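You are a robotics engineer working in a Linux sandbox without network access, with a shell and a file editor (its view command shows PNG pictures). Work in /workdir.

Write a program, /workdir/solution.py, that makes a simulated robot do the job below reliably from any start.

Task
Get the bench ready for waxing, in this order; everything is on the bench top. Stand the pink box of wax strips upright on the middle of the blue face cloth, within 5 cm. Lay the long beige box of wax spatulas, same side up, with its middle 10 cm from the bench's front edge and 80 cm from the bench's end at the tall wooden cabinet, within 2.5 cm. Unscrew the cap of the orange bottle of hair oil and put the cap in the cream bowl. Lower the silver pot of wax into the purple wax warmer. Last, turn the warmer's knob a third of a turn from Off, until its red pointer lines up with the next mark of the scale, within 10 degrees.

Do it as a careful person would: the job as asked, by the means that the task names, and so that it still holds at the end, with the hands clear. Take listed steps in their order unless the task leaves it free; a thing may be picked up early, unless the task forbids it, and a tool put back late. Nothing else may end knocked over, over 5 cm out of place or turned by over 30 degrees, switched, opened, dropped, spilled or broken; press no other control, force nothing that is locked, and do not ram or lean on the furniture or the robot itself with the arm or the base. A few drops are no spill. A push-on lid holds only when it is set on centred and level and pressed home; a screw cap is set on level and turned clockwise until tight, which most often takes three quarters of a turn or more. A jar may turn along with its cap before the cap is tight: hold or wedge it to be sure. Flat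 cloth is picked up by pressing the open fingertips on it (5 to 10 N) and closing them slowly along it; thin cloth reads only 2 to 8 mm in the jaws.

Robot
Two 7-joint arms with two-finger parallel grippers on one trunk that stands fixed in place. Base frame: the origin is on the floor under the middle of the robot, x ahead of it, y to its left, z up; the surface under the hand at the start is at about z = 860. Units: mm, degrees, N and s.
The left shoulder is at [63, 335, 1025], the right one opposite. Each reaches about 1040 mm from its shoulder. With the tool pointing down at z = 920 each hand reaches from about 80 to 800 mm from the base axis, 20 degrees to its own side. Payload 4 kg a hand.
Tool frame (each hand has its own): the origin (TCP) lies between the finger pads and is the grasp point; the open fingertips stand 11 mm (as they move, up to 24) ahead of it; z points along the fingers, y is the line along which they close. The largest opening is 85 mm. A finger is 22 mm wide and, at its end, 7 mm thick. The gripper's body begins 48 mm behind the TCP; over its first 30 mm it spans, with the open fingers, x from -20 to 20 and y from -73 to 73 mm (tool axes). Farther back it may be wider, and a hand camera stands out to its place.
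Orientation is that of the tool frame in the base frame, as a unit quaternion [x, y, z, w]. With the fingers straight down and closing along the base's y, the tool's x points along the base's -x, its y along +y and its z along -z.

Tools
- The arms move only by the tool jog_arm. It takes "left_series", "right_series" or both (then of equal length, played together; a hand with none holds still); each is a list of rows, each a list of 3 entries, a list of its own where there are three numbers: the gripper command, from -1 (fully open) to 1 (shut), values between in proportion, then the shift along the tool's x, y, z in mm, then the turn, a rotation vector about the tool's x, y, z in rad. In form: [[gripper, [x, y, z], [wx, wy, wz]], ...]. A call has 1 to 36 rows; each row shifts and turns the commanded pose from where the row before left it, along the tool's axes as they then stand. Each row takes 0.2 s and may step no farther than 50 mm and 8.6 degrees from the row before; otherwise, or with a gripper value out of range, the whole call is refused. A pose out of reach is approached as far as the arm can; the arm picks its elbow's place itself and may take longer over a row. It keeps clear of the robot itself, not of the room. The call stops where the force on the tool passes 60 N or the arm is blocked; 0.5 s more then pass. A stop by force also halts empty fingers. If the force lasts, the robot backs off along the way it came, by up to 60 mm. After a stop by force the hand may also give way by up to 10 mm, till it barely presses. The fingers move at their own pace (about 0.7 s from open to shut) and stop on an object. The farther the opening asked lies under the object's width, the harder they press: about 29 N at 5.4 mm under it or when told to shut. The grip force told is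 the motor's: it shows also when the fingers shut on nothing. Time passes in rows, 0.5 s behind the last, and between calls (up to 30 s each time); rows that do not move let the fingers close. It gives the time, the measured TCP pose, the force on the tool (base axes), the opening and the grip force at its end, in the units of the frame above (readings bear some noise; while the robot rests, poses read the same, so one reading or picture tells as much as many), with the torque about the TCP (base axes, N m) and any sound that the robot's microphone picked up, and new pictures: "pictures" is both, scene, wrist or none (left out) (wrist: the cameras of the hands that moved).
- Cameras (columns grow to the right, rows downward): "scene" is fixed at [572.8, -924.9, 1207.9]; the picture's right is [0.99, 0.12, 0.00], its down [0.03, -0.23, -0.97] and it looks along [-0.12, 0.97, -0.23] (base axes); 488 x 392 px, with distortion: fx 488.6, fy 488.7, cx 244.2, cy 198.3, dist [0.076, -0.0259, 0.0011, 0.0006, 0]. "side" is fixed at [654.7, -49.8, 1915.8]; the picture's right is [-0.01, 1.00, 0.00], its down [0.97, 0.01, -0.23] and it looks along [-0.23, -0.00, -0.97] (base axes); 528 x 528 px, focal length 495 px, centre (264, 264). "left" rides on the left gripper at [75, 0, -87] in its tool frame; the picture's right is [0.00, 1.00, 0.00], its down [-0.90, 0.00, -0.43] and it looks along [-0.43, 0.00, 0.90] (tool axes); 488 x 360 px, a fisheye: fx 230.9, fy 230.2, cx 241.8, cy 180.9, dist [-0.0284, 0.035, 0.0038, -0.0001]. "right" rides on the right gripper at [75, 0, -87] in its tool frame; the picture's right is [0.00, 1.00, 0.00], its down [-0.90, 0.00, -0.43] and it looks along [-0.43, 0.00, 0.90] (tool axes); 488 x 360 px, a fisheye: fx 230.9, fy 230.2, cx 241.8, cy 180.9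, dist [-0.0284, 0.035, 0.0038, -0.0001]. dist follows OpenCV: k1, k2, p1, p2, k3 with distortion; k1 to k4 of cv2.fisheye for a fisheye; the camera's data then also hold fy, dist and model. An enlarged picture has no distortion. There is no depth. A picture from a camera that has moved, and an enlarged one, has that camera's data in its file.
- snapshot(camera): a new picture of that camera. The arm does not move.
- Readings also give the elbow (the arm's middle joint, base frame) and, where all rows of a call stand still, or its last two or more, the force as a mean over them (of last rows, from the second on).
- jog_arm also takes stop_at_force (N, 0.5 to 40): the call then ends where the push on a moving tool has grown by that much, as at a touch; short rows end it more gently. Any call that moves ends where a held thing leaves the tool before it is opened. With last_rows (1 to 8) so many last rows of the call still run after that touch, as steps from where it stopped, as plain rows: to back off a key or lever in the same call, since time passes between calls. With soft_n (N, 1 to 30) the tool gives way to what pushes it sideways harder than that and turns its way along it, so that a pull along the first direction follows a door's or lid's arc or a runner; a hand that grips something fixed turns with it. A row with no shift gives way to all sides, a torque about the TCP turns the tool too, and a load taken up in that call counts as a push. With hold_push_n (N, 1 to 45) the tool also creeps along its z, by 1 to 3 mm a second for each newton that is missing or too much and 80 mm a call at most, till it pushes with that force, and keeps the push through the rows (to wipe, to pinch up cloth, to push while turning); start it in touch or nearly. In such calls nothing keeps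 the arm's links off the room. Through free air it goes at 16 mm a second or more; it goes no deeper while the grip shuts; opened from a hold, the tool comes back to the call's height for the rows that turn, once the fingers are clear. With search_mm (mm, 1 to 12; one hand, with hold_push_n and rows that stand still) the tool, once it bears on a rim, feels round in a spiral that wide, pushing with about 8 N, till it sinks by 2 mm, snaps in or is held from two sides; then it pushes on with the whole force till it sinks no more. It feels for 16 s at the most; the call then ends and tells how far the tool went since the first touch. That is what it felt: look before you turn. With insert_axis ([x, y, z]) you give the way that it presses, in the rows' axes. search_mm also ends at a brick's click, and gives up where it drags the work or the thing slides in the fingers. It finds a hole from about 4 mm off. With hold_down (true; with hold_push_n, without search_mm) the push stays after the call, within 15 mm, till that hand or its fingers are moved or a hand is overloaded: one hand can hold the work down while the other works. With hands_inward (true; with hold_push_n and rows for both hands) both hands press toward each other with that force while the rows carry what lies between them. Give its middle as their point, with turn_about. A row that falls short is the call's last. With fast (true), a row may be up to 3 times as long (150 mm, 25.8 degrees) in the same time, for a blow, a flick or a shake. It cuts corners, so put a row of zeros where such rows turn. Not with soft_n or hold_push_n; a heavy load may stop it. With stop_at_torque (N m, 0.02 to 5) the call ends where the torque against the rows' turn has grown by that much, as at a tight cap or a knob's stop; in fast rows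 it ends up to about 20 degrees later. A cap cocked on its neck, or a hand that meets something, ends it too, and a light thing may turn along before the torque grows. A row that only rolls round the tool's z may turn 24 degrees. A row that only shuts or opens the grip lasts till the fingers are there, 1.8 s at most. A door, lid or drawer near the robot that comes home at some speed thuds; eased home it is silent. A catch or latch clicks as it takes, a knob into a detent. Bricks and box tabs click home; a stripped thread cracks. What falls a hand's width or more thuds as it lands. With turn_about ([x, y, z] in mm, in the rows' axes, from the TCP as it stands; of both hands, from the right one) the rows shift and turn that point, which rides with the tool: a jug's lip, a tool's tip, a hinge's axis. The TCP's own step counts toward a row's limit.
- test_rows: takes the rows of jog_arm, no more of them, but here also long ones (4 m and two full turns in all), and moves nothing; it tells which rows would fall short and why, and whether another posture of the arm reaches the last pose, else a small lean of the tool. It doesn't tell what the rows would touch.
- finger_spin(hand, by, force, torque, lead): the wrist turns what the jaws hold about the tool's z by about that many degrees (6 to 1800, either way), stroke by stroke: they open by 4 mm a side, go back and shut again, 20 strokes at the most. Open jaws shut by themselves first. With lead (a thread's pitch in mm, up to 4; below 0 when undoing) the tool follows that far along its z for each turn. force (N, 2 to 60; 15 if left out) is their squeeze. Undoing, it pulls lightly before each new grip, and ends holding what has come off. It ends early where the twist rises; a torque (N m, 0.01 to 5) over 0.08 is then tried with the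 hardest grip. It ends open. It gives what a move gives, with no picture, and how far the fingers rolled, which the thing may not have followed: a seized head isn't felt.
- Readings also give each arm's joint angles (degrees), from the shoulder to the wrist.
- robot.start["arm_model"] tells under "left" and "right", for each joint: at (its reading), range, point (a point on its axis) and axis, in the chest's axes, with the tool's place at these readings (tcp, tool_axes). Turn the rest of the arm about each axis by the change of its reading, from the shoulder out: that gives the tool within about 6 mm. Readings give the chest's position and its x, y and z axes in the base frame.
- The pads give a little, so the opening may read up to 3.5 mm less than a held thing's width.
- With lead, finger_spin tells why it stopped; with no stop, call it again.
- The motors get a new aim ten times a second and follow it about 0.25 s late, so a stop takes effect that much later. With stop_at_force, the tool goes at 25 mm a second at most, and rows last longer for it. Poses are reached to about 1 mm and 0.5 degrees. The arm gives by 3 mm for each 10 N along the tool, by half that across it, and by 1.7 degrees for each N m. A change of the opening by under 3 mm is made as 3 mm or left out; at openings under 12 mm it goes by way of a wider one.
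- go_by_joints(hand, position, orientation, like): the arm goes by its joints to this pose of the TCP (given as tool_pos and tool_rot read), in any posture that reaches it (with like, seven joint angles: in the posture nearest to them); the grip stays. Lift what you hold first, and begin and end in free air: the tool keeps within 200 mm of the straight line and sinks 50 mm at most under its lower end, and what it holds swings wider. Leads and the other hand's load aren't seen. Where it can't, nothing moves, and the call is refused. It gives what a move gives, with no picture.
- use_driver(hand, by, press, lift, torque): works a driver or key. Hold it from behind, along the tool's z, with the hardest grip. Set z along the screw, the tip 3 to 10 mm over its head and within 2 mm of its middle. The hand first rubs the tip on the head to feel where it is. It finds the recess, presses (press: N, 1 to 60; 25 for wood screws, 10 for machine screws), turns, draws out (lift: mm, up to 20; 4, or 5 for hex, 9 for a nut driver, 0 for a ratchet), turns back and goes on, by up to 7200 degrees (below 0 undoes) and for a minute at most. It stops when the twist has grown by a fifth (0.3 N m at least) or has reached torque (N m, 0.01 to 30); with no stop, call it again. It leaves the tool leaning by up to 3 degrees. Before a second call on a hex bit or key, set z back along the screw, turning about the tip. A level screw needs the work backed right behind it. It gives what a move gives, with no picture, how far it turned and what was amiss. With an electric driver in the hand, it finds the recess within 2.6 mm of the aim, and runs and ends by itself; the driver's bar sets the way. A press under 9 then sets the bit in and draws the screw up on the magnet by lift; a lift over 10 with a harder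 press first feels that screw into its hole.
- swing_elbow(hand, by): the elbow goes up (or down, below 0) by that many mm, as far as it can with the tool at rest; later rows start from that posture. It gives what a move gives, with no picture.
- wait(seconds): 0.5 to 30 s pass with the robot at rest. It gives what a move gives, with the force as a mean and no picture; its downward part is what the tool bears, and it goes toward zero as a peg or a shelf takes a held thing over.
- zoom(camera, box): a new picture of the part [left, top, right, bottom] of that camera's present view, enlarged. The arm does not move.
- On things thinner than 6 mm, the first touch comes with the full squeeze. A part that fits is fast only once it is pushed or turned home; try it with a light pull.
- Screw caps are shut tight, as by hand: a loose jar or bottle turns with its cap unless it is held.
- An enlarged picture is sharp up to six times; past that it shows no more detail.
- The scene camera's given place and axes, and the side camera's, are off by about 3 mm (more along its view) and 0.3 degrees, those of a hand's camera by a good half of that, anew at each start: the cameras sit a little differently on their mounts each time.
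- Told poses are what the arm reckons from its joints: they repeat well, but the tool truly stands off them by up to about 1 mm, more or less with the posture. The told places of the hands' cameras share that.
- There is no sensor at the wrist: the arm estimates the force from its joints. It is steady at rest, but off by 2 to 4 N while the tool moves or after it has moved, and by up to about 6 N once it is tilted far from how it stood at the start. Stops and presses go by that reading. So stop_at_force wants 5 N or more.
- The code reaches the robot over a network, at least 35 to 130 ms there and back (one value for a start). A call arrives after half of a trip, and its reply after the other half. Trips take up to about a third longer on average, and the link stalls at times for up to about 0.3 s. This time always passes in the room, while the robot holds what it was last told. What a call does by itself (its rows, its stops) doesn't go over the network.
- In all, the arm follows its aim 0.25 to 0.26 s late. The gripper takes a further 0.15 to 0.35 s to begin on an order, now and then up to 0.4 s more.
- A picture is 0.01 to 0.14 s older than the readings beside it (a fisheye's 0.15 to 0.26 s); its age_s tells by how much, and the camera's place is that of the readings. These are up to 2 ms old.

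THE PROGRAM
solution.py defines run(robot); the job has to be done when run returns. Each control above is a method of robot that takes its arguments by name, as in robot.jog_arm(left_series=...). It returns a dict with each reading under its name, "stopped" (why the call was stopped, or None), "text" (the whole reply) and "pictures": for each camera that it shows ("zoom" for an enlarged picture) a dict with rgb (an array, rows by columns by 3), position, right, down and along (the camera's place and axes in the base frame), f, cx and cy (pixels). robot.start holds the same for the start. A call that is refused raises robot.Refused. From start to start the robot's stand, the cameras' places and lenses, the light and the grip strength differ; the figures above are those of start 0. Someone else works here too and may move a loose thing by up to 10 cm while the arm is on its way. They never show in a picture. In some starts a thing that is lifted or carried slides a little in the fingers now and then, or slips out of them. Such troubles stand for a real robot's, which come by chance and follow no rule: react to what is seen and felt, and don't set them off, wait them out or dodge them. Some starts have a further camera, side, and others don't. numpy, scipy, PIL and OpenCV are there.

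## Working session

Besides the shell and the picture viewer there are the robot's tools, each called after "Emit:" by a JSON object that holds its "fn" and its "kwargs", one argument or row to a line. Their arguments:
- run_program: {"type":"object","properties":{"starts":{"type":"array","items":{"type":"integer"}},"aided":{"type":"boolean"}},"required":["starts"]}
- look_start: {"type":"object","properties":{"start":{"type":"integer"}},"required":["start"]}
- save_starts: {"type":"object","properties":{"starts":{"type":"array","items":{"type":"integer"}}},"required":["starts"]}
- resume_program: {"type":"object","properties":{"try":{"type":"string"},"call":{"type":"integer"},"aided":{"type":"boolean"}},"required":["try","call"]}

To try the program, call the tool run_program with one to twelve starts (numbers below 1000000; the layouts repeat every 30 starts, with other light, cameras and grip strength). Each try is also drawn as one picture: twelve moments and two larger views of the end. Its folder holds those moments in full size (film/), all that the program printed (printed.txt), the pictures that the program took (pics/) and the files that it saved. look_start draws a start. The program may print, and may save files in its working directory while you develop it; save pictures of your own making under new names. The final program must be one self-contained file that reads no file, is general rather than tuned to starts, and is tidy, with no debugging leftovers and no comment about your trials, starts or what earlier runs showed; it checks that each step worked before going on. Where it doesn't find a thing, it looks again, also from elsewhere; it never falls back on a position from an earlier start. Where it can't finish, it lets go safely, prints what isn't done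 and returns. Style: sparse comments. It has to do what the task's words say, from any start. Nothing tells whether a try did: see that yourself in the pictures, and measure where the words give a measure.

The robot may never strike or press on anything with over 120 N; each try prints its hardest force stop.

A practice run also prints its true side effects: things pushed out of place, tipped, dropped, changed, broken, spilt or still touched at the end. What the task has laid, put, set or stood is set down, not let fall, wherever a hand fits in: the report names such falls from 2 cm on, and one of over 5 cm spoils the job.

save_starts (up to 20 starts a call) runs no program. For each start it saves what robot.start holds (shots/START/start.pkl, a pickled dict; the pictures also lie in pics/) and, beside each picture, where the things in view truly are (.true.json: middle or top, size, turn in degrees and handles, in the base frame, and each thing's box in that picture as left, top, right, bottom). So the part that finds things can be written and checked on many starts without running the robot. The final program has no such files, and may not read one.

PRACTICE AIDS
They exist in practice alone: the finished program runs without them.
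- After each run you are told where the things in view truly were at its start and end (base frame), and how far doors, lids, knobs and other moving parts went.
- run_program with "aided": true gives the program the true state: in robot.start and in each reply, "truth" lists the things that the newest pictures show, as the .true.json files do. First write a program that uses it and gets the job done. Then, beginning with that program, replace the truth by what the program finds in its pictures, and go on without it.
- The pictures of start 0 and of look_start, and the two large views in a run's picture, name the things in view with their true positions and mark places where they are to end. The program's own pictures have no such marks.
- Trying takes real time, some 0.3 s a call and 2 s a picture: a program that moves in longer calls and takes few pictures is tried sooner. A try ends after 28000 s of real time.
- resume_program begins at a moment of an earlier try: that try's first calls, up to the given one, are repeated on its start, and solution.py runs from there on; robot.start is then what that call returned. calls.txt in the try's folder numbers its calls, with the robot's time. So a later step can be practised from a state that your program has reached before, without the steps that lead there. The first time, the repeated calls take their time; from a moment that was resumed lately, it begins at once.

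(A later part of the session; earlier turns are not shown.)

Emit:
{"fn": "run_program", "kwargs": {
  "starts": [10,11,15,20,21,22,23,24,25],
  "aided": true
}}

```text
start 10: the program ran to its end; ended at 270 s after 148 calls; force stops 0; side effects: none; picture: runs/010_start10/film.png
truly, at the start (base frame, mm): wax strips box middle [390.0, 170.0, 935.0], turned -90.0 degrees; face cloth middle [411.0, 449.0, 863.0], its own corners [[256.0, 608.0, 863.0], [253.0, 305.0, 863.0], [557.0, 297.0, 863.0], [559.0, 599.0, 866.0]], 100% lying open; wax spatulas box middle [430.0, -20.0, 885.0], turned -90.0 degrees; grooming bench front top [395.0, -370.0, 860.0], turned -90.0 degrees; hair oil bottle middle [530.0, -220.0, 940.0], turned -90.0 degrees; wax pot middle [582.0, 100.0, 889.0], turned -90.0 degrees; wax warmer top [850.0, 60.0, 920.0], turned -90.0 degrees; wax warmer dial middle [757.0, 60.0, 895.0], turned to 0.0 degrees (shut 0.0, open 240.0); hair oil bottle cap middle [530.0, -220.0, 1015.0], turned -90.0 degrees; lather bowl middle [500.0, -350.0, 883.0], turned -90.0 degrees; hair piece middle [622.0, 287.0, 863.0], its own corners [[585.0, 408.0, 863.0], [591.0, 167.0, 863.0], [651.0, 166.0, 864.0], [646.0, 407.0, 863.0]], 100% lying open
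truly, at the end (base frame, mm): wax strips box middle [412.0, 449.0, 940.0], turned -90.0 degrees; face cloth middle [411.0, 449.0, 863.0], its own corners [[256.0, 608.0, 863.0], [253.0, 305.0, 863.0], [557.0, 297.0, 863.0], [559.0, 599.0, 866.0]], 100% lying open; wax spatulas box middle [372.0, -202.0, 885.0], turned -90.0 degrees; grooming bench front top [395.0, -370.0, 860.0], turned -90.0 degrees; hair oil bottle middle [530.0, -220.0, 940.0], turned -90.0 degrees; wax pot middle [832.0, 58.0, 949.0], turned -84.0 degrees; wax warmer top [851.0, 61.0, 920.0], turned -91.0 degrees; wax warmer dial middle [757.0, 62.0, 895.0], turned to 119.5 degrees (shut 0.0, open 240.0); lather bowl middle [500.0, -350.0, 883.0], turned -90.0 degrees; hair oil bottle cap middle [500.0, -350.0, 874.0], turned -102.0 degrees; eye serum bottle cap middle [600.0, 450.0, 945.0], turned -90.0 degrees; eye serum bottle middle [600.0, 450.0, 905.0], turned -90.0 degrees
truly, parts that move: wax warmer dial turns from 0 (shut) to 240 (open) degrees: 0 at the start, 0 to 119.5 on the way, 119.5 at the end; beauty fridge door turns from 0 (shut) to 110 (open) degrees: 0 at the start, 0 to 0 on the way, 0 at the end; face roller stone turns from 0 (shut) to 360 (open) degrees: 7.1 at the start, 7 to 7.1 on the way, 7 at the end; beauty fridge switch turns from -8 (shut) to 8 (open) degrees: -8 at the start, -8 to -8 on the way, -8 at the end; roller set switch turns from -8 (shut) to 8 (open) degrees: -8 at the start, -8 to -8 on the way, -8 at the end; left glasses arm turns from 0 (shut) to 88 (open) degrees: -0 at the start, -0 to -0 on the way, -0 at the end; right glasses arm turns from 0 (shut) to 88 (open) degrees: -0 at the start, -0 to -0 on the way, -0 at the end; make-up mirror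 head turns from 0 (shut) to 180 (open) degrees: 12 at the start, 12 to 12 on the way, 12 at the end
The bench is ready.

start 11: the program ran to its end; ended at 274 s after 155 calls; force stops 0; side effects: none; picture: runs/010_start11/film.png
truly, at the start (base frame, mm): wax strips box middle [390.0, 120.0, 935.0], turned -90.0 degrees; face cloth middle [411.0, 399.0, 863.0], its own corners [[256.0, 558.0, 863.0], [253.0, 255.0, 863.0], [557.0, 247.0, 863.0], [559.0, 549.0, 866.0]], 100% lying open; wax spatulas box middle [430.0, -70.0, 885.0], turned -90.0 degrees; grooming bench front top [395.0, -420.0, 860.0], turned -90.0 degrees; hair oil bottle middle [530.0, -270.0, 940.0], turned -90.0 degrees; wax pot middle [582.0, 50.0, 889.0], turned -90.0 degrees; wax warmer top [850.0, 10.0, 920.0], turned -90.0 degrees; wax warmer dial middle [757.0, 10.0, 895.0], turned to 0.0 degrees (shut 0.0, open 240.0); hair oil bottle cap middle [530.0, -270.0, 1015.0], turned -90.0 degrees; lather bowl middle [500.0, -400.0, 883.0], turned -90.0 degrees; hair piece middle [622.0, 237.0, 863.0], its own corners [[585.0, 358.0, 863.0], [591.0, 117.0, 863.0], [651.0, 116.0, 864.0], [646.0, 357.0, 863.0]], 100% lying open; heated hair roller middle [650.0, -450.0, 891.0], turned -90.0 degrees; eye serum bottle cap middle [600.0, 400.0, 945.0], turned -90.0 degrees
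truly, at the end (base frame, mm): wax strips box middle [410.0, 400.0, 940.0], turned -90.0 degrees; face cloth middle [411.0, 399.0, 863.0], its own corners [[256.0, 558.0, 863.0], [253.0, 255.0, 863.0], [557.0, 247.0, 863.0], [559.0, 549.0, 866.0]], 100% lying open; wax spatulas box middle [373.0, -258.0, 885.0], turned -90.0 degrees; grooming bench front top [395.0, -420.0, 860.0], turned -90.0 degrees; hair oil bottle middle [531.0, -270.0, 940.0], turned -90.0 degrees; wax pot middle [832.0, 8.0, 949.0], turned -84.0 degrees; wax warmer top [850.0, 11.0, 920.0], turned -91.0 degrees; wax warmer dial middle [757.0, 12.0, 895.0], turned to 119.4 degrees (shut 0.0, open 240.0); lather bowl middle [500.0, -400.0, 883.0], turned -90.0 degrees; hair oil bottle cap middle [500.0, -402.0, 874.0], turned -103.0 degrees; eye serum bottle cap middle [600.0, 400.0, 945.0], turned -90.0 degrees; eye serum bottle middle [600.0, 400.0, 905.0], turned -90.0 degrees
truly, parts that move: wax warmer dial turns from 0 (shut) to 240 (open) degrees: 0 at the start, 0 to 119.4 on the way, 119.4 at the end; beauty fridge door turns from 0 (shut) to 110 (open) degrees: 0 at the start, 0 to 0 on the way, 0 at the end; face roller stone turns from 0 (shut) to 360 (open) degrees: 7.1 at the start, 7 to 7.1 on the way, 7 at the end; beauty fridge switch turns from -8 (shut) to 8 (open) degrees: -8 at the start, -8 to -8 on the way, -8 at the end; roller set switch turns from -8 (shut) to 8 (open) degrees: -8 at the start, -8 to -8 on the way, -8 at the end; steam nozzle turns from 0 (shut) to 40 (open) degrees: -0 at the start, -0 to -0 on the way, -0 at the end; face steamer switch turns from -8 (shut) to 8 (open) degrees: -8 at the start, -8 to -8 on the way, -8 at the end; make-up mirror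 head turns from 0 (shut) to 180 (open) degrees: 12 at the start, 12 to 12 on the way, 12 at the end
Trying again: the box of wax spatulas has moved
The bench is ready.

start 15: the program ran to its end; ended at 266 s after 149 calls; force stops 0; side effects: none; picture: runs/010_start15/film.png
truly, at the start (base frame, mm): wax strips box middle [390.0, 120.0, 935.0], turned -90.0 degrees; face cloth middle [411.0, 399.0, 863.0], its own corners [[256.0, 558.0, 863.0], [253.0, 255.0, 863.0], [557.0, 247.0, 863.0], [559.0, 549.0, 866.0]], 100% lying open; wax spatulas box middle [430.0, -70.0, 885.0], turned -90.0 degrees; grooming bench front top [395.0, -420.0, 860.0], turned -90.0 degrees; hair oil bottle middle [530.0, -270.0, 940.0], turned -90.0 degrees; wax pot middle [582.0, 50.0, 889.0], turned -90.0 degrees; wax warmer top [850.0, 10.0, 920.0], turned -90.0 degrees; wax warmer dial middle [757.0, 10.0, 895.0], turned to 0.0 degrees (shut 0.0, open 240.0); hair oil bottle cap middle [530.0, -270.0, 1015.0], turned -90.0 degrees; lather bowl middle [500.0, -400.0, 883.0], turned -90.0 degrees; hair piece middle [622.0, 237.0, 863.0], its own corners [[585.0, 358.0, 863.0], [591.0, 117.0, 863.0], [651.0, 116.0, 864.0], [646.0, 357.0, 863.0]], 100% lying open; heated hair roller middle [650.0, -450.0, 891.0], turned -90.0 degrees; eye serum bottle cap middle [600.0, 400.0, 945.0], turned -90.0 degrees
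truly, at the end (base frame, mm): wax strips box middle [408.0, 403.0, 940.0], turned -90.0 degrees; face cloth middle [411.0, 399.0, 863.0], its own corners [[256.0, 558.0, 863.0], [253.0, 255.0, 863.0], [557.0, 247.0, 863.0], [559.0, 549.0, 866.0]], 100% lying open; wax spatulas box middle [371.0, -254.0, 885.0], turned -90.0 degrees; grooming bench front top [395.0, -420.0, 860.0], turned -90.0 degrees; hair oil bottle middle [531.0, -270.0, 940.0], turned -90.0 degrees; wax pot middle [832.0, 9.0, 949.0], turned -86.0 degrees; wax warmer top [850.0, 10.0, 920.0], turned -90.0 degrees; wax warmer dial middle [756.0, 10.0, 895.0], turned to 119.6 degrees (shut 0.0, open 240.0); lather bowl middle [500.0, -400.0, 883.0], turned -90.0 degrees; hair oil bottle cap middle [501.0, -401.0, 874.0], turned -102.0 degrees; eye serum bottle cap middle [600.0, 400.0, 945.0], turned -90.0 degrees; eye serum bottle middle [600.0, 400.0, 905.0], turned -90.0 degrees
truly, parts that move: wax warmer dial turns from 0 (shut) to 240 (open) degrees: 0 at the start, 0 to 119.8 on the way, 119.6 at the end; beauty fridge door turns from 0 (shut) to 110 (open) degrees: 0 at the start, 0 to 0 on the way, 0 at the end; face roller stone turns from 0 (shut) to 360 (open) degrees: 7.1 at the start, 7 to 7.1 on the way, 7 at the end; left top bench drawer slides from 0 (shut) to 360 (open) mm: 0 at the start, 0 to 0 on the way, 0 at the end; beauty fridge switch turns from -8 (shut) to 8 (open) degrees: -8 at the start, -8 to -8 on the way, -8 at the end; roller set switch turns from -8 (shut) to 8 (open) degrees: -8 at the start, -8 to -8 on the way, -8 at the end; middle top bench drawer slides from 0 (shut) to 360 (open) mm: 0 at the start, 0 to 0 on the way, 0 at the end; middle centre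 bench drawer slides from 0 (shut) to 360 (open) mm: 0 at the start, 0 to 0 on the way, 0 at the end
The bench is ready.

start 20: the program ran to its end; ended at 1046 s after 677 calls; force stops 0; side effects: hair oil tipped; hair oil was pushed out of place; hair oil was dropped, not set down; picture: runs/010_start20/film.png
truly, at the start (base frame, mm): wax strips box middle [390.0, 120.0, 935.0], turned -90.0 degrees; face cloth middle [411.0, 399.0, 863.0], its own corners [[256.0, 558.0, 863.0], [253.0, 255.0, 863.0], [557.0, 247.0, 863.0], [559.0, 549.0, 866.0]], 100% lying open; wax spatulas box middle [430.0, -70.0, 885.0], turned -90.0 degrees; grooming bench front top [395.0, -420.0, 860.0], turned -90.0 degrees; hair oil bottle middle [530.0, -270.0, 940.0], turned -90.0 degrees; wax pot middle [582.0, 50.0, 889.0], turned -90.0 degrees; wax warmer top [850.0, 10.0, 920.0], turned -90.0 degrees; wax warmer dial middle [757.0, 10.0, 895.0], turned to 0.0 degrees (shut 0.0, open 240.0); hair oil bottle cap middle [530.0, -270.0, 1015.0], turned -90.0 degrees; lather bowl middle [500.0, -400.0, 883.0], turned -90.0 degrees; heated hair roller middle [650.0, -450.0, 891.0], turned -90.0 degrees; hair piece middle [622.0, 237.0, 863.0], its own corners [[585.0, 358.0, 863.0], [591.0, 117.0, 863.0], [651.0, 116.0, 864.0], [646.0, 357.0, 863.0]], 100% lying open; eye serum bottle cap middle [600.0, 400.0, 945.0], turned -90.0 degrees
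truly, at the end (base frame, mm): wax strips box middle [409.0, 400.0, 940.0], turned -90.0 degrees; face cloth middle [411.0, 399.0, 863.0], its own corners [[256.0, 558.0, 863.0], [253.0, 255.0, 863.0], [557.0, 247.0, 863.0], [559.0, 549.0, 866.0]], 100% lying open; wax spatulas box middle [372.0, -254.0, 885.0], turned -90.0 degrees; grooming bench front top [395.0, -420.0, 860.0], turned -90.0 degrees; hair oil bottle middle [443.0, 0.0, 878.0], turned 41.0 degrees; wax pot middle [582.0, 50.0, 889.0], turned -90.0 degrees; wax warmer top [850.0, 10.0, 920.0], turned -90.0 degrees; wax warmer dial middle [757.0, 10.0, 895.0], turned to 0.0 degrees (shut 0.0, open 240.0); lather bowl middle [500.0, -400.0, 883.0], turned -90.0 degrees; eye serum bottle cap middle [600.0, 400.0, 945.0], turned -90.0 degrees; hair oil bottle cap middle [417.0, 74.0, 877.0], turned 24.0 degrees; eye serum bottle middle [600.0, 400.0, 905.0], turned -90.0 degrees
truly, parts that move: wax warmer dial turns from 0 (shut) to 240 (open) degrees: 0 at the start, 0 to 0 on the way, 0 at the end; beauty fridge door turns from 0 (shut) to 110 (open) degrees: 0 at the start, 0 to 0 on the way, 0 at the end; face roller stone turns from 0 (shut) to 360 (open) degrees: 7.1 at the start, 7 to 7.1 on the way, 7 at the end; beauty fridge switch turns from -8 (shut) to 8 (open) degrees: -8 at the start, -8 to -8 on the way, -8 at the end; roller set switch turns from -8 (shut) to 8 (open) degrees: -8 at the start, -8 to -8 on the way, -8 at the end; left glasses arm turns from 0 (shut) to 88 (open) degrees: -0 at the start, -0 to -0 on the way, -0 at the end; right glasses arm turns from 0 (shut) to 88 (open) degrees: -0 at the start, -0 to -0 on the way, -0 at the end; make-up mirror head turns from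 0 (shut) to 180 (open) degrees: 12 at the start, 12 to 12 on the way, 12 at the end
Trying again: it slipped out of the fingers
Trying again: the cap does not come off
Trying again: the bottle is not where it was
Trying again: the bottle is not where it was
Trying again: the bottle is not where it was
Trying again: the bottle is not where it was
Trying again: the bottle is not where it was
Trying again: the bottle is not where it was
Stopped, because the bottle is not where it was. Not done: unscrew the bottle's cap and put it in the bowl; lower the pot into the warmer; turn the warmer's knob; check that the boxes have stayed in place

start 21: the program ran to its end; ended at 356 s after 194 calls; force stops 0; side effects: none; picture: runs/010_start21/film.png
truly, at the start (base frame, mm): wax strips box middle [390.0, 170.0, 935.0], turned -90.0 degrees; face cloth middle [411.0, 449.0, 863.0], its own corners [[256.0, 608.0, 863.0], [253.0, 305.0, 863.0], [557.0, 297.0, 863.0], [559.0, 599.0, 866.0]], 100% lying open; wax spatulas box middle [430.0, -20.0, 885.0], turned -90.0 degrees; grooming bench front top [395.0, -370.0, 860.0], turned -90.0 degrees; hair oil bottle middle [530.0, -220.0, 940.0], turned -90.0 degrees; wax pot middle [582.0, 100.0, 889.0], turned -90.0 degrees; wax warmer top [850.0, 60.0, 920.0], turned -90.0 degrees; wax warmer dial middle [757.0, 60.0, 895.0], turned to 0.0 degrees (shut 0.0, open 240.0); hair oil bottle cap middle [530.0, -220.0, 1015.0], turned -90.0 degrees; lather bowl middle [500.0, -350.0, 883.0], turned -90.0 degrees; hair piece middle [622.0, 287.0, 863.0], its own corners [[585.0, 408.0, 863.0], [591.0, 167.0, 863.0], [651.0, 166.0, 864.0], [646.0, 407.0, 863.0]], 100% lying open
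truly, at the end (base frame, mm): wax strips box middle [410.0, 450.0, 940.0], turned -90.0 degrees; face cloth middle [411.0, 449.0, 863.0], its own corners [[256.0, 608.0, 863.0], [253.0, 305.0, 863.0], [557.0, 297.0, 863.0], [559.0, 599.0, 866.0]], 100% lying open; wax spatulas box middle [371.0, -205.0, 885.0], turned -90.0 degrees; grooming bench front top [395.0, -370.0, 860.0], turned -90.0 degrees; hair oil bottle middle [530.0, -221.0, 940.0], turned -90.0 degrees; wax pot middle [582.0, 100.0, 889.0], turned -90.0 degrees; wax warmer top [850.0, 60.0, 920.0], turned -90.0 degrees; wax warmer dial middle [757.0, 60.0, 895.0], turned to 0.0 degrees (shut 0.0, open 240.0); lather bowl middle [500.0, -350.0, 883.0], turned -90.0 degrees; hair oil bottle cap middle [522.0, -280.0, 870.0], turned -141.0 degrees; eye serum bottle cap middle [600.0, 450.0, 945.0], turned -90.0 degrees
truly, parts that move: wax warmer dial turns from 0 (shut) to 240 (open) degrees: 0 at the start, 0 to 0 on the way, 0 at the end; beauty fridge door turns from 0 (shut) to 110 (open) degrees: 0 at the start, 0 to 0 on the way, 0 at the end; face roller stone turns from 0 (shut) to 360 (open) degrees: 7.1 at the start, 7.1 to 7.1 on the way, 7.1 at the end; beauty fridge switch turns from -8 (shut) to 8 (open) degrees: -8 at the start, -8 to -8 on the way, -8 at the end; roller set switch turns from -8 (shut) to 8 (open) degrees: -8 at the start, -8 to -8 on the way, -8 at the end; left glasses arm turns from 0 (shut) to 88 (open) degrees: -0 at the start, -0 to -0 on the way, -0 at the end; right glasses arm turns from 0 (shut) to 88 (open) degrees: -0 at the start, -0 to -0 on the way, -0 at the end; make-up mirror head turns from 0 (shut) to 180 (open) degrees: 12 at the start, 12 to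 12 on the way, 12 at the end
Trying again: it slipped out of the fingers
Trying again: a finger met something at the cap
Trying again: a finger met something at the cap
Trying again: a finger met something at the cap
Trying again: a finger met something at the cap
Trying again: a finger met something at the cap
Trying again: a finger met something at the cap
Trying again: a finger met something at the cap
Stopped, because a finger met something at the cap. Not done: unscrew the bottle's cap and put it in the bowl; lower the pot into the warmer; turn the warmer's knob; check that the boxes have stayed in place

start 22: the program ran to its end; ended at 324 s after 175 calls; force stops 0; side effects: none; picture: runs/010_start22/film.png
truly, at the start (base frame, mm): wax strips box middle [390.0, 120.0, 935.0], turned -90.0 degrees; face cloth middle [411.0, 399.0, 863.0], its own corners [[256.0, 558.0, 863.0], [253.0, 255.0, 863.0], [557.0, 247.0, 863.0], [559.0, 549.0, 866.0]], 100% lying open; wax spatulas box middle [430.0, -70.0, 885.0], turned -90.0 degrees; grooming bench front top [395.0, -420.0, 860.0], turned -90.0 degrees; hair oil bottle middle [530.0, -270.0, 940.0], turned -90.0 degrees; wax pot middle [582.0, 50.0, 889.0], turned -90.0 degrees; wax warmer top [850.0, 10.0, 920.0], turned -90.0 degrees; wax warmer dial middle [757.0, 10.0, 895.0], turned to 0.0 degrees (shut 0.0, open 240.0); hair oil bottle cap middle [530.0, -270.0, 1015.0], turned -90.0 degrees; lather bowl middle [500.0, -400.0, 883.0], turned -90.0 degrees; heated hair roller middle [650.0, -450.0, 891.0], turned -90.0 degrees; hair piece middle [622.0, 237.0, 863.0], its own corners [[585.0, 358.0, 863.0], [591.0, 117.0, 863.0], [651.0, 116.0, 864.0], [646.0, 357.0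, 863.0]], 100% lying open; eye serum bottle cap middle [600.0, 400.0, 945.0], turned -90.0 degrees
truly, at the end (base frame, mm): wax strips box middle [410.0, 401.0, 940.0], turned -88.0 degrees; face cloth middle [411.0, 399.0, 863.0], its own corners [[256.0, 558.0, 863.0], [253.0, 255.0, 863.0], [557.0, 247.0, 863.0], [559.0, 549.0, 866.0]], 100% lying open; wax spatulas box middle [370.0, -255.0, 885.0], turned -90.0 degrees; grooming bench front top [395.0, -420.0, 860.0], turned -90.0 degrees; hair oil bottle middle [529.0, -270.0, 940.0], turned -90.0 degrees; wax pot middle [582.0, 50.0, 889.0], turned -90.0 degrees; wax warmer top [850.0, 10.0, 920.0], turned -90.0 degrees; wax warmer dial middle [757.0, 10.0, 895.0], turned to 0.0 degrees (shut 0.0, open 240.0); lather bowl middle [500.0, -400.0, 883.0], turned -90.0 degrees; eye serum bottle cap middle [600.0, 400.0, 945.0], turned -90.0 degrees; hair oil bottle cap middle [584.0, -263.0, 870.0], turned -151.0 degrees; eye serum bottle middle [600.0, 400.0, 905.0], turned -90.0 degrees
truly, parts that move: wax warmer dial turns from 0 (shut) to 240 (open) degrees: 0 at the start, 0 to 0 on the way, 0 at the end; beauty fridge door turns from 0 (shut) to 110 (open) degrees: 0 at the start, 0 to 0 on the way, 0 at the end; face roller stone turns from 0 (shut) to 360 (open) degrees: 7.1 at the start, 7 to 7.1 on the way, 7 at the end; left top bench drawer slides from 0 (shut) to 360 (open) mm: 0 at the start, 0 to 0 on the way, 0 at the end; beauty fridge switch turns from -8 (shut) to 8 (open) degrees: -8 at the start, -8 to -8 on the way, -8 at the end; roller set switch turns from -8 (shut) to 8 (open) degrees: -8 at the start, -8 to -8 on the way, -8 at the end; middle top bench drawer slides from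 0 (shut) to 360 (open) mm: 0 at the start, 0 to 0 on the way, 0 at the end; left glasses arm turns from 0 (shut) to 88 (open) degrees: -0 at the start, -0 to -0 on the way, -0 at the end
Trying again: it slipped out of the fingers
Trying again: it slipped out of the fingers
Trying again: the right arm fell short
Trying again: the right arm fell short
Trying again: the right arm fell short
Trying again: the right arm fell short
Trying again: the right arm fell short
Trying again: the right arm fell short
Trying again: the right arm fell short
Stopped, because the right arm fell short. Not done: unscrew the bottle's cap and put it in the bowl; lower the pot into the warmer; turn the warmer's knob; check that the boxes have stayed in place

start 23: the program ran to its end; ended at 169 s after 80 calls; force stops 0; side effects: none; picture: runs/010_start23/film.png
truly, at the start (base frame, mm): wax strips box middle [390.0, 170.0, 935.0], turned -90.0 degrees; face cloth middle [411.0, 449.0, 863.0], its own corners [[256.0, 608.0, 863.0], [253.0, 305.0, 863.0], [557.0, 297.0, 863.0], [559.0, 599.0, 866.0]], 100% lying open; wax spatulas box middle [430.0, -20.0, 885.0], turned -90.0 degrees; grooming bench front top [395.0, -370.0, 860.0], turned -90.0 degrees; hair oil bottle middle [530.0, -220.0, 940.0], turned -90.0 degrees; wax pot middle [582.0, 100.0, 889.0], turned -90.0 degrees; wax warmer top [850.0, 60.0, 920.0], turned -90.0 degrees; wax warmer dial middle [757.0, 60.0, 895.0], turned to 0.0 degrees (shut 0.0, open 240.0); hair oil bottle cap middle [530.0, -220.0, 1015.0], turned -90.0 degrees; lather bowl middle [500.0, -350.0, 883.0], turned -90.0 degrees; heated hair roller middle [650.0, -400.0, 891.0], turned -90.0 degrees; hair piece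 middle [622.0, 287.0, 863.0], its own corners [[585.0, 408.0, 863.0], [591.0, 167.0, 863.0], [651.0, 166.0, 864.0], [646.0, 407.0, 863.0]], 100% lying open
truly, at the end (base frame, mm): wax strips box middle [409.0, 449.0, 940.0], turned -90.0 degrees; face cloth middle [411.0, 449.0, 863.0], its own corners [[256.0, 608.0, 863.0], [253.0, 305.0, 863.0], [557.0, 297.0, 863.0], [559.0, 599.0, 866.0]], 100% lying open; wax spatulas box middle [370.0, -205.0, 885.0], turned -90.0 degrees; grooming bench front top [395.0, -370.0, 860.0], turned -90.0 degrees; hair oil bottle middle [530.0, -220.0, 940.0], turned -90.0 degrees; wax pot middle [582.0, 100.0, 889.0], turned -90.0 degrees; wax warmer top [850.0, 60.0, 920.0], turned -90.0 degrees; wax warmer dial middle [757.0, 60.0, 895.0], turned to 0.0 degrees (shut 0.0, open 240.0); hair oil bottle cap middle [584.0, -276.0, 870.0], turned -140.0 degrees; lather bowl middle [500.0, -350.0, 883.0], turned -90.0 degrees; heated hair roller middle [650.0, -400.0, 891.0], turned -90.0 degrees; roller set switch middle [771.0, -263.0, 883.0], turned to -8.0 degrees (shut -8.0, open 8.0); make-up mirror head middle [850.0, -425.0, 1088.0], turned to 12.0 degrees (shut 0.0, open 180.0); roller set lid middle [849.0, -175.0, 971.0], turned to -0.0 degrees (shut 0.0, open 85.0); heated hair roller middle [880.0, -258.0, 938.0], turned -90.0 degrees; make-up mirror light button middle [801.0, -425.0, 886.0], slid to -0.0 (shut 0.0, open 3.0)
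truly, parts that move: wax warmer dial turns from 0 (shut) to 240 (open) degrees: 0 at the start, 0 to 0 on the way, 0 at the end; beauty fridge door turns from 0 (shut) to 110 (open) degrees: 0 at the start, 0 to 0 on the way, 0 at the end; face roller stone turns from 0 (shut) to 360 (open) degrees: 7.1 at the start, 7.1 to 7.1 on the way, 7.1 at the end; left top bench drawer slides from 0 (shut) to 360 (open) mm: 0 at the start, 0 to 0 on the way, 0 at the end; beauty fridge switch turns from -8 (shut) to 8 (open) degrees: -8 at the start, -8 to -8 on the way, -8 at the end; roller set switch turns from -8 (shut) to 8 (open) degrees: -8 at the start, -8 to -8 on the way, -8 at the end; middle top bench drawer slides from 0 (shut) to 360 (open) mm: 0 at the start, 0 to 0 on the way, 0 at the end; middle centre bench drawer slides from 0 (shut) to 360 (open) mm: 0 at the start, 0 to 0 on the way, 0 at the end
Trying again: it slipped out of the fingers
Could not draw back: the right arm fell short
Stopped, because the right arm fell short. Not done: unscrew the bottle's cap and put it in the bowl; lower the pot into the warmer; turn the warmer's knob; check that the boxes have stayed in place

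start 24: the program ran to its end; ended at 464 s after 277 calls; force stops 0; side effects: hair oil/cap tipped; picture: runs/010_start24/film.png
truly, at the start (base frame, mm): wax strips box middle [390.0, 120.0, 935.0], turned -90.0 degrees; face cloth middle [411.0, 399.0, 863.0], its own corners [[256.0, 558.0, 863.0], [253.0, 255.0, 863.0], [557.0, 247.0, 863.0], [559.0, 549.0, 866.0]], 100% lying open; wax spatulas box middle [430.0, -70.0, 885.0], turned -90.0 degrees; grooming bench front top [395.0, -420.0, 860.0], turned -90.0 degrees; hair oil bottle middle [530.0, -270.0, 940.0], turned -90.0 degrees; wax pot middle [582.0, 50.0, 889.0], turned -90.0 degrees; wax warmer top [850.0, 10.0, 920.0], turned -90.0 degrees; wax warmer dial middle [757.0, 10.0, 895.0], turned to 0.0 degrees (shut 0.0, open 240.0); hair oil bottle cap middle [530.0, -270.0, 1015.0], turned -90.0 degrees; lather bowl middle [500.0, -400.0, 883.0], turned -90.0 degrees; heated hair roller middle [650.0, -450.0, 891.0], turned -90.0 degrees; hair piece middle [622.0, 237.0, 863.0], its own corners [[585.0, 358.0, 863.0], [591.0, 117.0, 863.0], [651.0, 116.0, 864.0], [646.0, 357.0, 863.0]], 100% lying open
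truly, at the end (base frame, mm): wax strips box middle [410.0, 399.0, 940.0], turned -91.0 degrees; face cloth middle [411.0, 399.0, 863.0], its own corners [[256.0, 558.0, 863.0], [253.0, 255.0, 863.0], [557.0, 247.0, 863.0], [559.0, 549.0, 866.0]], 100% lying open; wax spatulas box middle [369.0, -254.0, 885.0], turned -90.0 degrees; grooming bench front top [395.0, -420.0, 860.0], turned -90.0 degrees; hair oil bottle middle [530.0, -270.0, 940.0], turned -90.0 degrees; wax pot middle [582.0, 50.0, 889.0], turned -90.0 degrees; wax warmer top [850.0, 10.0, 920.0], turned -90.0 degrees; wax warmer dial middle [757.0, 10.0, 895.0], turned to 0.0 degrees (shut 0.0, open 240.0); lather bowl middle [500.0, -400.0, 883.0], turned -90.0 degrees; eye serum bottle cap middle [600.0, 400.0, 945.0], turned -90.0 degrees; hair oil bottle cap middle [564.0, -266.0, 874.0], turned -165.0 degrees; eye serum bottle middle [600.0, 400.0, 905.0], turned -90.0 degrees
truly, parts that move: wax warmer dial turns from 0 (shut) to 240 (open) degrees: 0 at the start, 0 to 0 on the way, 0 at the end; beauty fridge door turns from 0 (shut) to 110 (open) degrees: 0 at the start, 0 to 0 on the way, 0 at the end; face roller stone turns from 0 (shut) to 360 (open) degrees: 7.1 at the start, 7 to 7.1 on the way, 7 at the end; beauty fridge switch turns from -8 (shut) to 8 (open) degrees: -8 at the start, -8 to -8 on the way, -8 at the end; roller set switch turns from -8 (shut) to 8 (open) degrees: -8 at the start, -8 to -8 on the way, -8 at the end; make-up mirror head turns from 0 (shut) to 180 (open) degrees: 12 at the start, 12 to 12 on the way, 12 at the end; roller set lid turns from 0 (shut) to 85 (open) degrees: -0 at the start, -0 to -0 on the way, -0 at the end; make-up mirror light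 button slides from 0 (shut) to 3 (open) mm: -0 at the start, -0 to -0 on the way, -0 at the end
Trying again: it slipped out of the fingers
Trying again: the right arm fell short
Trying again: the right arm fell short
Trying again: the right arm fell short
Trying again: the right arm fell short
Trying again: the right arm fell short
Trying again: the right arm fell short
Trying again: the right arm fell short
Stopped, because the right arm fell short. Not done: unscrew the bottle's cap and put it in the bowl; lower the pot into the warmer; turn the warmer's knob; check that the boxes have stayed in place

start 25: the program ran to its end; ended at 389 s after 210 calls; force stops 0; side effects: harm booked: melted (wax pot, law home: 0.0 to 0.042); picture: runs/010_start25/film.png
truly, at the start (base frame, mm): wax strips box middle [390.0, 170.0, 935.0], turned -90.0 degrees; face cloth middle [411.0, 449.0, 863.0], its own corners [[256.0, 608.0, 863.0], [253.0, 305.0, 863.0], [557.0, 297.0, 863.0], [559.0, 599.0, 866.0]], 100% lying open; wax spatulas box middle [430.0, -20.0, 885.0], turned -90.0 degrees; grooming bench front top [395.0, -370.0, 860.0], turned -90.0 degrees; hair oil bottle middle [530.0, -220.0, 940.0], turned -90.0 degrees; wax pot middle [582.0, 100.0, 889.0], turned -90.0 degrees; wax warmer top [850.0, 60.0, 920.0], turned -90.0 degrees; wax warmer dial middle [757.0, 60.0, 895.0], turned to 0.0 degrees (shut 0.0, open 240.0); hair oil bottle cap middle [530.0, -220.0, 1015.0], turned -90.0 degrees; lather bowl middle [500.0, -350.0, 883.0], turned -90.0 degrees; heated hair roller middle [650.0, -400.0, 891.0], turned -90.0 degrees
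truly, at the end (base frame, mm): wax strips box middle [410.0, 449.0, 940.0], turned -90.0 degrees; face cloth middle [411.0, 449.0, 863.0], its own corners [[256.0, 608.0, 863.0], [253.0, 305.0, 863.0], [557.0, 297.0, 863.0], [559.0, 599.0, 866.0]], 100% lying open; wax spatulas box middle [372.0, -210.0, 885.0], turned -90.0 degrees; grooming bench front top [395.0, -370.0, 860.0], turned -90.0 degrees; hair oil bottle middle [530.0, -220.0, 940.0], turned -90.0 degrees; wax pot middle [834.0, 63.0, 949.0], turned -89.0 degrees; wax warmer top [850.0, 62.0, 920.0], turned -90.0 degrees; wax warmer dial middle [757.0, 62.0, 895.0], turned to 119.5 degrees (shut 0.0, open 240.0); lather bowl middle [500.0, -350.0, 883.0], turned -90.0 degrees; hair oil bottle cap middle [502.0, -352.0, 874.0], turned 79.0 degrees; eye serum bottle cap middle [600.0, 450.0, 945.0], turned -90.0 degrees; eye serum bottle middle [600.0, 450.0, 905.0], turned -90.0 degrees
truly, parts that move: wax warmer dial turns from 0 (shut) to 240 (open) degrees: 0 at the start, 0 to 119.5 on the way, 119.5 at the end; beauty fridge door turns from 0 (shut) to 110 (open) degrees: 0 at the start, 0 to 0 on the way, 0 at the end; face roller stone turns from 0 (shut) to 360 (open) degrees: 7.1 at the start, 7 to 7.1 on the way, 7 at the end; beauty fridge switch turns from -8 (shut) to 8 (open) degrees: -8 at the start, -8 to -8 on the way, -8 at the end; roller set switch turns from -8 (shut) to 8 (open) degrees: -8 at the start, -8 to -8 on the way, -8 at the end; left glasses arm turns from 0 (shut) to 88 (open) degrees: -0 at the start, -0 to -0 on the way, -0 at the end; right glasses arm turns from 0 (shut) to 88 (open) degrees: -0 at the start, -0 to -0 on the way, -0 at the end; make-up mirror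 head turns from 0 (shut) to 180 (open) degrees: 12 at the start, 12 to 12 on the way, 12 at the end
Trying again: it slipped out of the fingers
Trying again: the knob's pointer does not show
Trying again: the knob's pointer does not show
The bench is ready.
```

```bash
cd /workdir; cut -c1-200 runs/010_start25/log.txt | sed 's/ J \[[^]]*\]//; s/F \[[^]]*\]//' | grep -A200 "attempt<turn_knob" | grep -v "roll_to\|grip<" | head -48
```

```text
291 see_from<attempt<turn_knob r [ 817.4   50.3 1066.3]  w 85.3 0.1
291   look v048 r see_from<attempt<turn_knob
291     find wax warmer [852.2  59.5 962.    2.9   0.    0. ] score 0.72 ERR [ 2.2 -0.5] z 911.0 yaw -90.0 tilt 0
292 attempt<turn_knob r [ 817.8   50.  1129.7]  w 85.3 0.1
298 attempt<turn_knob r [ 665.4   50.1 1130.3]  w 85.3 0.0
300 attempt<turn_knob r [664.3  50.7 964.5]  w 85.3 0.0
300   look v049 r attempt<turn_knob
300     find wax warmer [848.8  59.7 962.    0.4   0.    0. ] score 0.64 ERR [-1.2 -0.3] z 911.0 yaw -90.0 tilt 0
303 attempt<turn_knob r [711.7  57.  902.8]  w 42.1 0.1
303   look v050 r read<attempt<turn_knob
303     read_knob (array([758.2,  59.4, 894.5]), np.float64(0.6018320319111723)) 0.0
306 attempt<turn_knob r [740.   59.5 903.6]  w 42.1 0.0
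313   look v051 r read<attempt<turn_knob
313     read_knob (array([758.2,  60.6, 894.1]), np.float64(40.0395511747781)) 40.7
321   look v052 r read<attempt<turn_knob
321     read_knob None 79.8
321 PRINT Trying again: the knob's pointer does not show
322 let_go<turn_knob r [699.3  47.1 945.8]  w 38.3 0.0
324 let_go<turn_knob r [ 699.5   46.9 1130.2]  w 85.3 0.1
329 see_from<attempt<turn_knob r [ 815.3   50.1 1130.1]  w 85.3 0.1
331 see_from<attempt<turn_knob r [ 814.4   51.9 1067. ]  w 85.3 0.2
331   look v053 r see_from<attempt<turn_knob
331     find wax warmer [852.5  61.8 962.    0.    0.    0. ] score 0.70 ERR [ 2.5 -0.2] z 911.0 yaw -90.0 tilt 0
333 attempt<turn_knob r [ 814.1   52.4 1129.2]  w 85.3 0.0
338 attempt<turn_knob r [ 665.3   61.8 1130.1]  w 85.3 0.0
341 attempt<turn_knob r [664.7  60.8 964.9]  w 85.3 0.1
341   look v054 r attempt<turn_knob
341     find wax warmer [849.4  62.3 962.    0.5   0.    0. ] score 0.63 ERR [-0.6  0.3] z 911.0 yaw -90.0 tilt 0
343 attempt<turn_knob r [712.   60.4 903.2]  w 42.4 0.1
343   look v055 r read<attempt<turn_knob
343     read_knob (array([758.5,  61.1, 893.8]), np.float64(80.46277226735492)) 79.8
345 attempt<turn_knob r [739.7  60.7 903.5]  w 42.4 0.0
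353   look v056 r read<attempt<turn_knob
353     read_knob None 119.5
353 PRINT Trying again: the knob's pointer does not show
355 let_go<turn_knob r [699.4  47.  945.8]  w 38.3 0.1
357 let_go<turn_knob r [ 700.1   47.7 1129.9]  w 85.3 0.1
362 see_from<attempt<turn_knob r [ 816.    53.3 1129.9]  w 85.3 0.1
363 see_from<attempt<turn_knob r [ 814.8   53.4 1066.2]  w 85.3 0.1
363   look v057 r see_from<attempt<turn_knob
363     find wax warmer [851.8  62.7 962.    0.5   0.    0. ] score 0.71 ERR [1.8 0.7] z 911.0 yaw -90.0 tilt 0
365 attempt<turn_knob r [ 815.    53.3 1130.9]  w 85.3 0.1
370 attempt<turn_knob r [ 665.4   61.6 1129.2]  w 85.3 0.0
372 attempt<turn_knob r [664.   61.6 964.2]  w 85.3 0.1
372   look v058 r attempt<turn_knob
372     find wax warmer [855.3  62.  962.    0.3   0.    0. ] score 0.62 ERR [ 5.3 -0. ] z 911.0 yaw -90.0 tilt 0
374 attempt<turn_knob r [712.   61.4 904.2]  w 41.6 0.1
374   look v059 r read<attempt<turn_knob
```

```bash
cd /workdir && for s in 20:60 21:34 22:40 23:14; do echo "=== $s"; cut -c1-260 runs/010_start${s%:*}/log.txt | sed 's/F \[[^]]*\]//' | grep -A400 INJECTED | grep -v "search<\|lookout<park\|  look v\|loose_cap None" | head -${s#*:} | cut -c1-215 | awk 'NR<=26'; done
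```

```text
=== 20:60
160 INJECTED
160 unscrew<attempt<open_bottle r [ 531.2 -269.8 1055.6]  w 0.0 26.0 J [-147  -29 -132   75  -21   86  163]
160 PRINT Trying again: it slipped out of the fingers
161 let_go<open_bottle r [ 531.2 -270.1 1115.3]  w 0.0 26.3 J [-149  -28 -131   65  -21   96  162]
163 let_go<open_bottle r [ 532.  -270.9 1130.1]  w 85.2 0.1 J [-149  -28 -130   62  -21   99  161]
177 park<open_bottle r [ 300.6 -299.5 1199.7]  w 85.2 0.1 J [  9 -32  -3 107   5  73 -12]
179 grip<let_go<open_bottle l [ 529.5 -266.4  922.2]  w 49.3 0.0 J [ 17  58 -38  74 -33  25 -94]
180 let_go<open_bottle l [ 529.5 -217.2  956.5]  w 49.3 0.0 J [ 11  53 -40  80 -34  28 -93]
182 let_go<open_bottle l [ 529.1 -217.1 1130. ]  w 85.2 0.2 J [  16   39  -32   64  -30   49 -112]
191 see_bowl<attempt<open_bottle r [ 504.3 -396.9 1129.9]  w 85.2 0.1 J [ -6  18   5  69  -2  93 -92]
192 see_bowl<attempt<open_bottle r [ 502.8 -397.2 1065. ]  w 85.2 0.1 J [ -6  19   5  80  -2  81 -92]
192     find bowl [ 503.  -399.5  906.     0.     0.     0. ] score 0.74 ERR [3.  0.5] z 883.0 yaw -90.0 tilt 0
247 see_from<hold_bottle<unscrew r [ 531.2 -339.4 1167.7]  w 85.2 0.1 J [  9  24  19  55  -8 103 -83]
247     find bottle [ 531.7 -267.1 1025.     0.     0.     0. ] score 0.60 ERR [1.7 2.9] z 940.0 yaw -90.0 tilt 0
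253 hold_bottle<unscrew<attempt l [ 532.  -176.8 1127.2]  w 85.2 0.0 J [  13   36  -28   69  -37   51 -105]
254 hold_bottle<unscrew<attempt l [ 531.2 -176.7  985.6]  w 85.2 0.0 J [  9  46 -34  83 -44  34 -86]
254     find bottle [ 529.1 -270.4 1025.     0.     0.     0. ] score 0.62 ERR [-0.9 -0.4] z 940.0 yaw -90.0 tilt 0
258 hold_bottle<unscrew<attempt l [ 528.5 -229.7  949.8]  w 85.2 0.0 J [ 16  52 -33  78 -44  30 -86]
258     find bottle [ 529.8 -269.3 1025.     0.     0.     0. ] score 0.58 ERR [-0.2  0.7] z 940.0 yaw -90.0 tilt 0
262 hold_bottle<unscrew<attempt l [ 529.  -269.   922.8]  w 85.2 0.1 J [ 21  56 -32  73 -41  28 -89]
262     judge bottle [ 529.7 -269.2 1025.     0.     0.     0. ] score 0.48 ERR [-0.3  0.8] z 940.0 yaw -90.0 tilt 0
263 hold_bottle<unscrew<attempt l [ 529.7 -269.1  921.7]  w 85.2 0.1 J [ 20  56 -33  74 -42  26 -88]
266 grip<hold_bottle<unscrew l [ 529.7 -269.   922. ]  w 35.3 37.3 J [ 20  56 -33  74 -42  26 -88]
267 unscrew<attempt<open_bottle r [ 529.5 -268.8 1082.7]  w 50.5 0.1 J [ 18  22  17  72  -6  86 -92]
267     judge bottle [ 531.2 -266.5 1025.     0.     0.     0. ] score 0.36 ERR [0.2 3.5] z 940.0 yaw -90.0 tilt 0
270 unscrew<attempt<open_bottle r [ 531.8 -267.  1032.5]  w 50.5 0.1 J [ 18  24  17  79  -7  78 -91]
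=== 21:34
148 INJECTED
148 unscrew<attempt<open_bottle r [ 529.8 -296.5 1073.3]  w 0.0 31.3 J [-33  50 -94  72  52 104 175]
148 PRINT Trying again: it slipped out of the fingers
150 let_go<open_bottle r [ 529.6 -296.4 1133.4]  w 0.0 30.9 J [ -29   51 -103   62   58  117  175]
152 let_go<open_bottle r [ 529.5 -296.4 1133.2]  w 85.1 0.1 J [ -29   51 -103   62   58  117  175]
167 park<open_bottle r [ 299.7 -300.3 1199.8]  w 85.1 0.1 J [  8 -32  -3 107   4  74 -11]
168 grip<let_go<open_bottle l [ 529.9 -218.2  921.8]  w 48.3 0.1 J [  8  58 -47  81 -23  23 -98]
170 let_go<open_bottle l [ 529.8 -169.1  956.6]  w 48.3 0.1 J [  2  54 -49  85 -24  26 -96]
172 let_go<open_bottle l [ 529.3 -169.  1130.2]  w 85.1 0.0 J [   5   39  -44   70  -24   47 -112]
181 see_bowl<attempt<open_bottle r [ 501.4 -349.  1130.9]  w 85.1 0.0 J [  -4   18   -2   70    1   93 -100]
182 see_bowl<attempt<open_bottle r [ 501.9 -348.4 1065.2]  w 85.1 0.0 J [  -4   18   -2   81    0   81 -101]
182     find bowl [ 501.8 -350.4  906.     0.     0.     0. ] score 0.77 ERR [ 1.8 -0.4] z 883.0 yaw -90.0 tilt 0
182     loose_cap [ 523.3 -278.4  872. ] 
184 pick_up_cap<attempt<open_bottle r [ 501.3 -348.  1129.5]  w 52.5 0.1 J [  -4   18   -2   70    0   92 -100]
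186 pick_up_cap<attempt<open_bottle r [ 523.8 -278.  1130.1]  w 52.5 0.0 J [   6   21    0   64    0   94 -126]
187 pick_up_cap<attempt<open_bottle r [ 523.2 -278.8 1072.2]  w 52.5 0.0 J [   6   21    0   75    0   84 -126]
187     loose_cap [ 522.9 -279.   872. ] 
188 pick_up_cap<attempt<open_bottle r [ 523.3 -279.1  941.4]  w 52.5 0.0 J [   6   27   -1   92    1   61 -127]
188     loose_cap [ 523.2 -278.6  872. ] 
190 pick_up_cap<attempt<open_bottle r [ 523.7 -278.2  936.1]  w 52.5 0.1 J [   5   27   -1   93    0   60 -127]
191 pick_up_cap<attempt<open_bottle r [ 524.1 -277.9  936.1]  w 52.5 0.0 J [   5   27   -1   93    0   60 -126] stopped in row 3 (right hand): the force on the tool changed by as much as was asked; the commanded pos
191 PRINT Trying again: a finger met something at the cap
193 let_go<open_bottle r [ 522.9 -278.6  995.6]  w 52.5 0.1 J [   6   24    0   86    0   70 -127]
194 let_go<open_bottle r [ 523.  -278.9 1129.5]  w 85.1 0.0 J [   7   21    1   65    0   94 -126]
200 let_go<open_bottle l [ 301.1  299.9 1199.4]  w 85.1 0.0 J [-19 -33 -10 107 -11  75   9]
205 see_bowl<attempt<open_bottle r [ 502.2 -351.  1129.9]  w 85.1 0.0 J [  1  18   6  70  -2  92 -98]
=== 22:40
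180 INJECTED
180 unscrew<attempt<open_bottle r [ 591.3 -270.2 1043.8]  w 0.0 22.7 J [-22  47 -71  62  44  96 175]
180 PRINT Trying again: it slipped out of the fingers
182 let_go<open_bottle r [ 590.7 -270.4 1104.1]  w 0.0 23.2 J [-20  49 -82  51  52 109 175]
183 let_go<open_bottle r [ 591.  -270.7 1129.2]  w 85.3 0.1 J [-17  51 -89  45  59 116 175]
198 park<open_bottle r [ 300.6 -300.2 1200.4]  w 85.3 0.2 J [  8 -32  -4 107   5  74 -12]
199 grip<let_go<open_bottle l [ 528.7 -272.1  921.7]  w 48.9 0.0 J [  16   60  -44   73  -20   23 -103]
200 let_go<open_bottle l [ 529.2 -221.5  956.6]  w 48.9 0.1 J [   9   55  -47   79  -22   26 -102]
202 let_go<open_bottle l [ 528.4 -222.3 1129.9]  w 84.8 0.0 J [  13   42  -41   64  -21   47 -118]
211 see_bowl<attempt<open_bottle r [ 500.1 -398.1 1130.4]  w 85.3 0.1 J [ -7  18   4  69  -1  93 -93]
212 see_bowl<attempt<open_bottle r [ 500.2 -398.6 1064.7]  w 85.3 0.2 J [ -6  19   4  80  -1  81 -93]
212     find bowl [ 501.4 -399.2  906.     0.     0.     0. ] score 0.72 ERR [1.4 0.8] z 883.0 yaw -90.0 tilt 0
212     loose_cap [ 584.  -262.4  872. ] 
214 pick_up_cap<attempt<open_bottle r [ 499.7 -398.7 1130.6]  w 52.5 0.1 J [ -6  18   4  69  -1  92 -93]
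216 pick_up_cap<attempt<open_bottle r [ 574.1 -337.1 1129.5]  w 52.5 0.0 J [  1  40   4  34  -1 117 -55]
216 PRINT Trying again: the right arm fell short
218 let_go<open_bottle r [ 574.  -337.3 1129.3]  w 85.3 0.1 J [  1  40   4  34  -1 117 -55]
222 let_go<open_bottle l [ 299.7  299.6 1200.3]  w 84.8 0.0 J [-11 -33  -8 107  -6  74   3]
227 see_bowl<attempt<open_bottle r [ 501.8 -398.7 1129.9]  w 85.3 0.1 J [ -8  19   2  68   0  93 -93]
228 see_bowl<attempt<open_bottle r [ 501.3 -399.9 1064.8]  w 85.3 0.0 J [ -8  19   2  80  -1  81 -93]
228     find bowl [ 501.5 -399.6  906.     0.     0.     0. ] score 0.71 ERR [1.5 0.4] z 883.0 yaw -90.0 tilt 0
228     loose_cap [ 583.6 -263.6  872. ] 
230 pick_up_cap<attempt<open_bottle r [ 501.3 -399.3 1130.1]  w 52.5 0.0 J [ -7  18   2  69  -1  93 -93]
233 pick_up_cap<attempt<open_bottle r [ 577.7 -335.4 1130.6]  w 52.5 0.2 J [ -4  41 -13  32  10 118 -58]
233 PRINT Trying again: the right arm fell short
234 let_go<open_bottle r [ 577.7 -335.4 1130.6]  w 85.3 0.0 J [ -4  41 -13  32  10 118 -58]
=== 23:14
156 INJECTED
156 unscrew<attempt<open_bottle r [ 579.5 -271.1 1012.6]  w 0.0 24.6 J [-27  56 -87  70  56  99 175]
156 PRINT Trying again: it slipped out of the fingers
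157 let_go<open_bottle r [ 580.2 -272.  1072.6]  w 0.0 24.9 J [-23  57 -99  60  64 112 175]
158 let_go<open_bottle r [ 579.  -271.8 1098.5]  w 70.4 0.0 J [ -21   58 -104   56   68  118  176]
159 let_go r [ 577.3 -270.7 1104.9]  w 85.2 0.0 J [ -21   57 -104   56   67  118  176]
159 PRINT Could not draw back: the right arm fell short
160 grip<let_go l [ 530.5 -219.7  922.3]  w 48.8 0.1 J [ 12  56 -39  81 -38  25 -87]
162 let_go l [ 530.4 -169.8  956.9]  w 48.8 0.1 J [  6  50 -40  85 -39  29 -86]
164 let_go l [ 529.7 -169.7 1129.2]  w 85.2 0.1 J [  10   36  -33   70  -34   50 -107]
169 PRINT Stopped, because the right arm fell short. Not done: unscrew the bottle's cap and put it in the bowl; lower the pot into the warmer; turn the warmer's knob; check that the boxes have stayed in place
```

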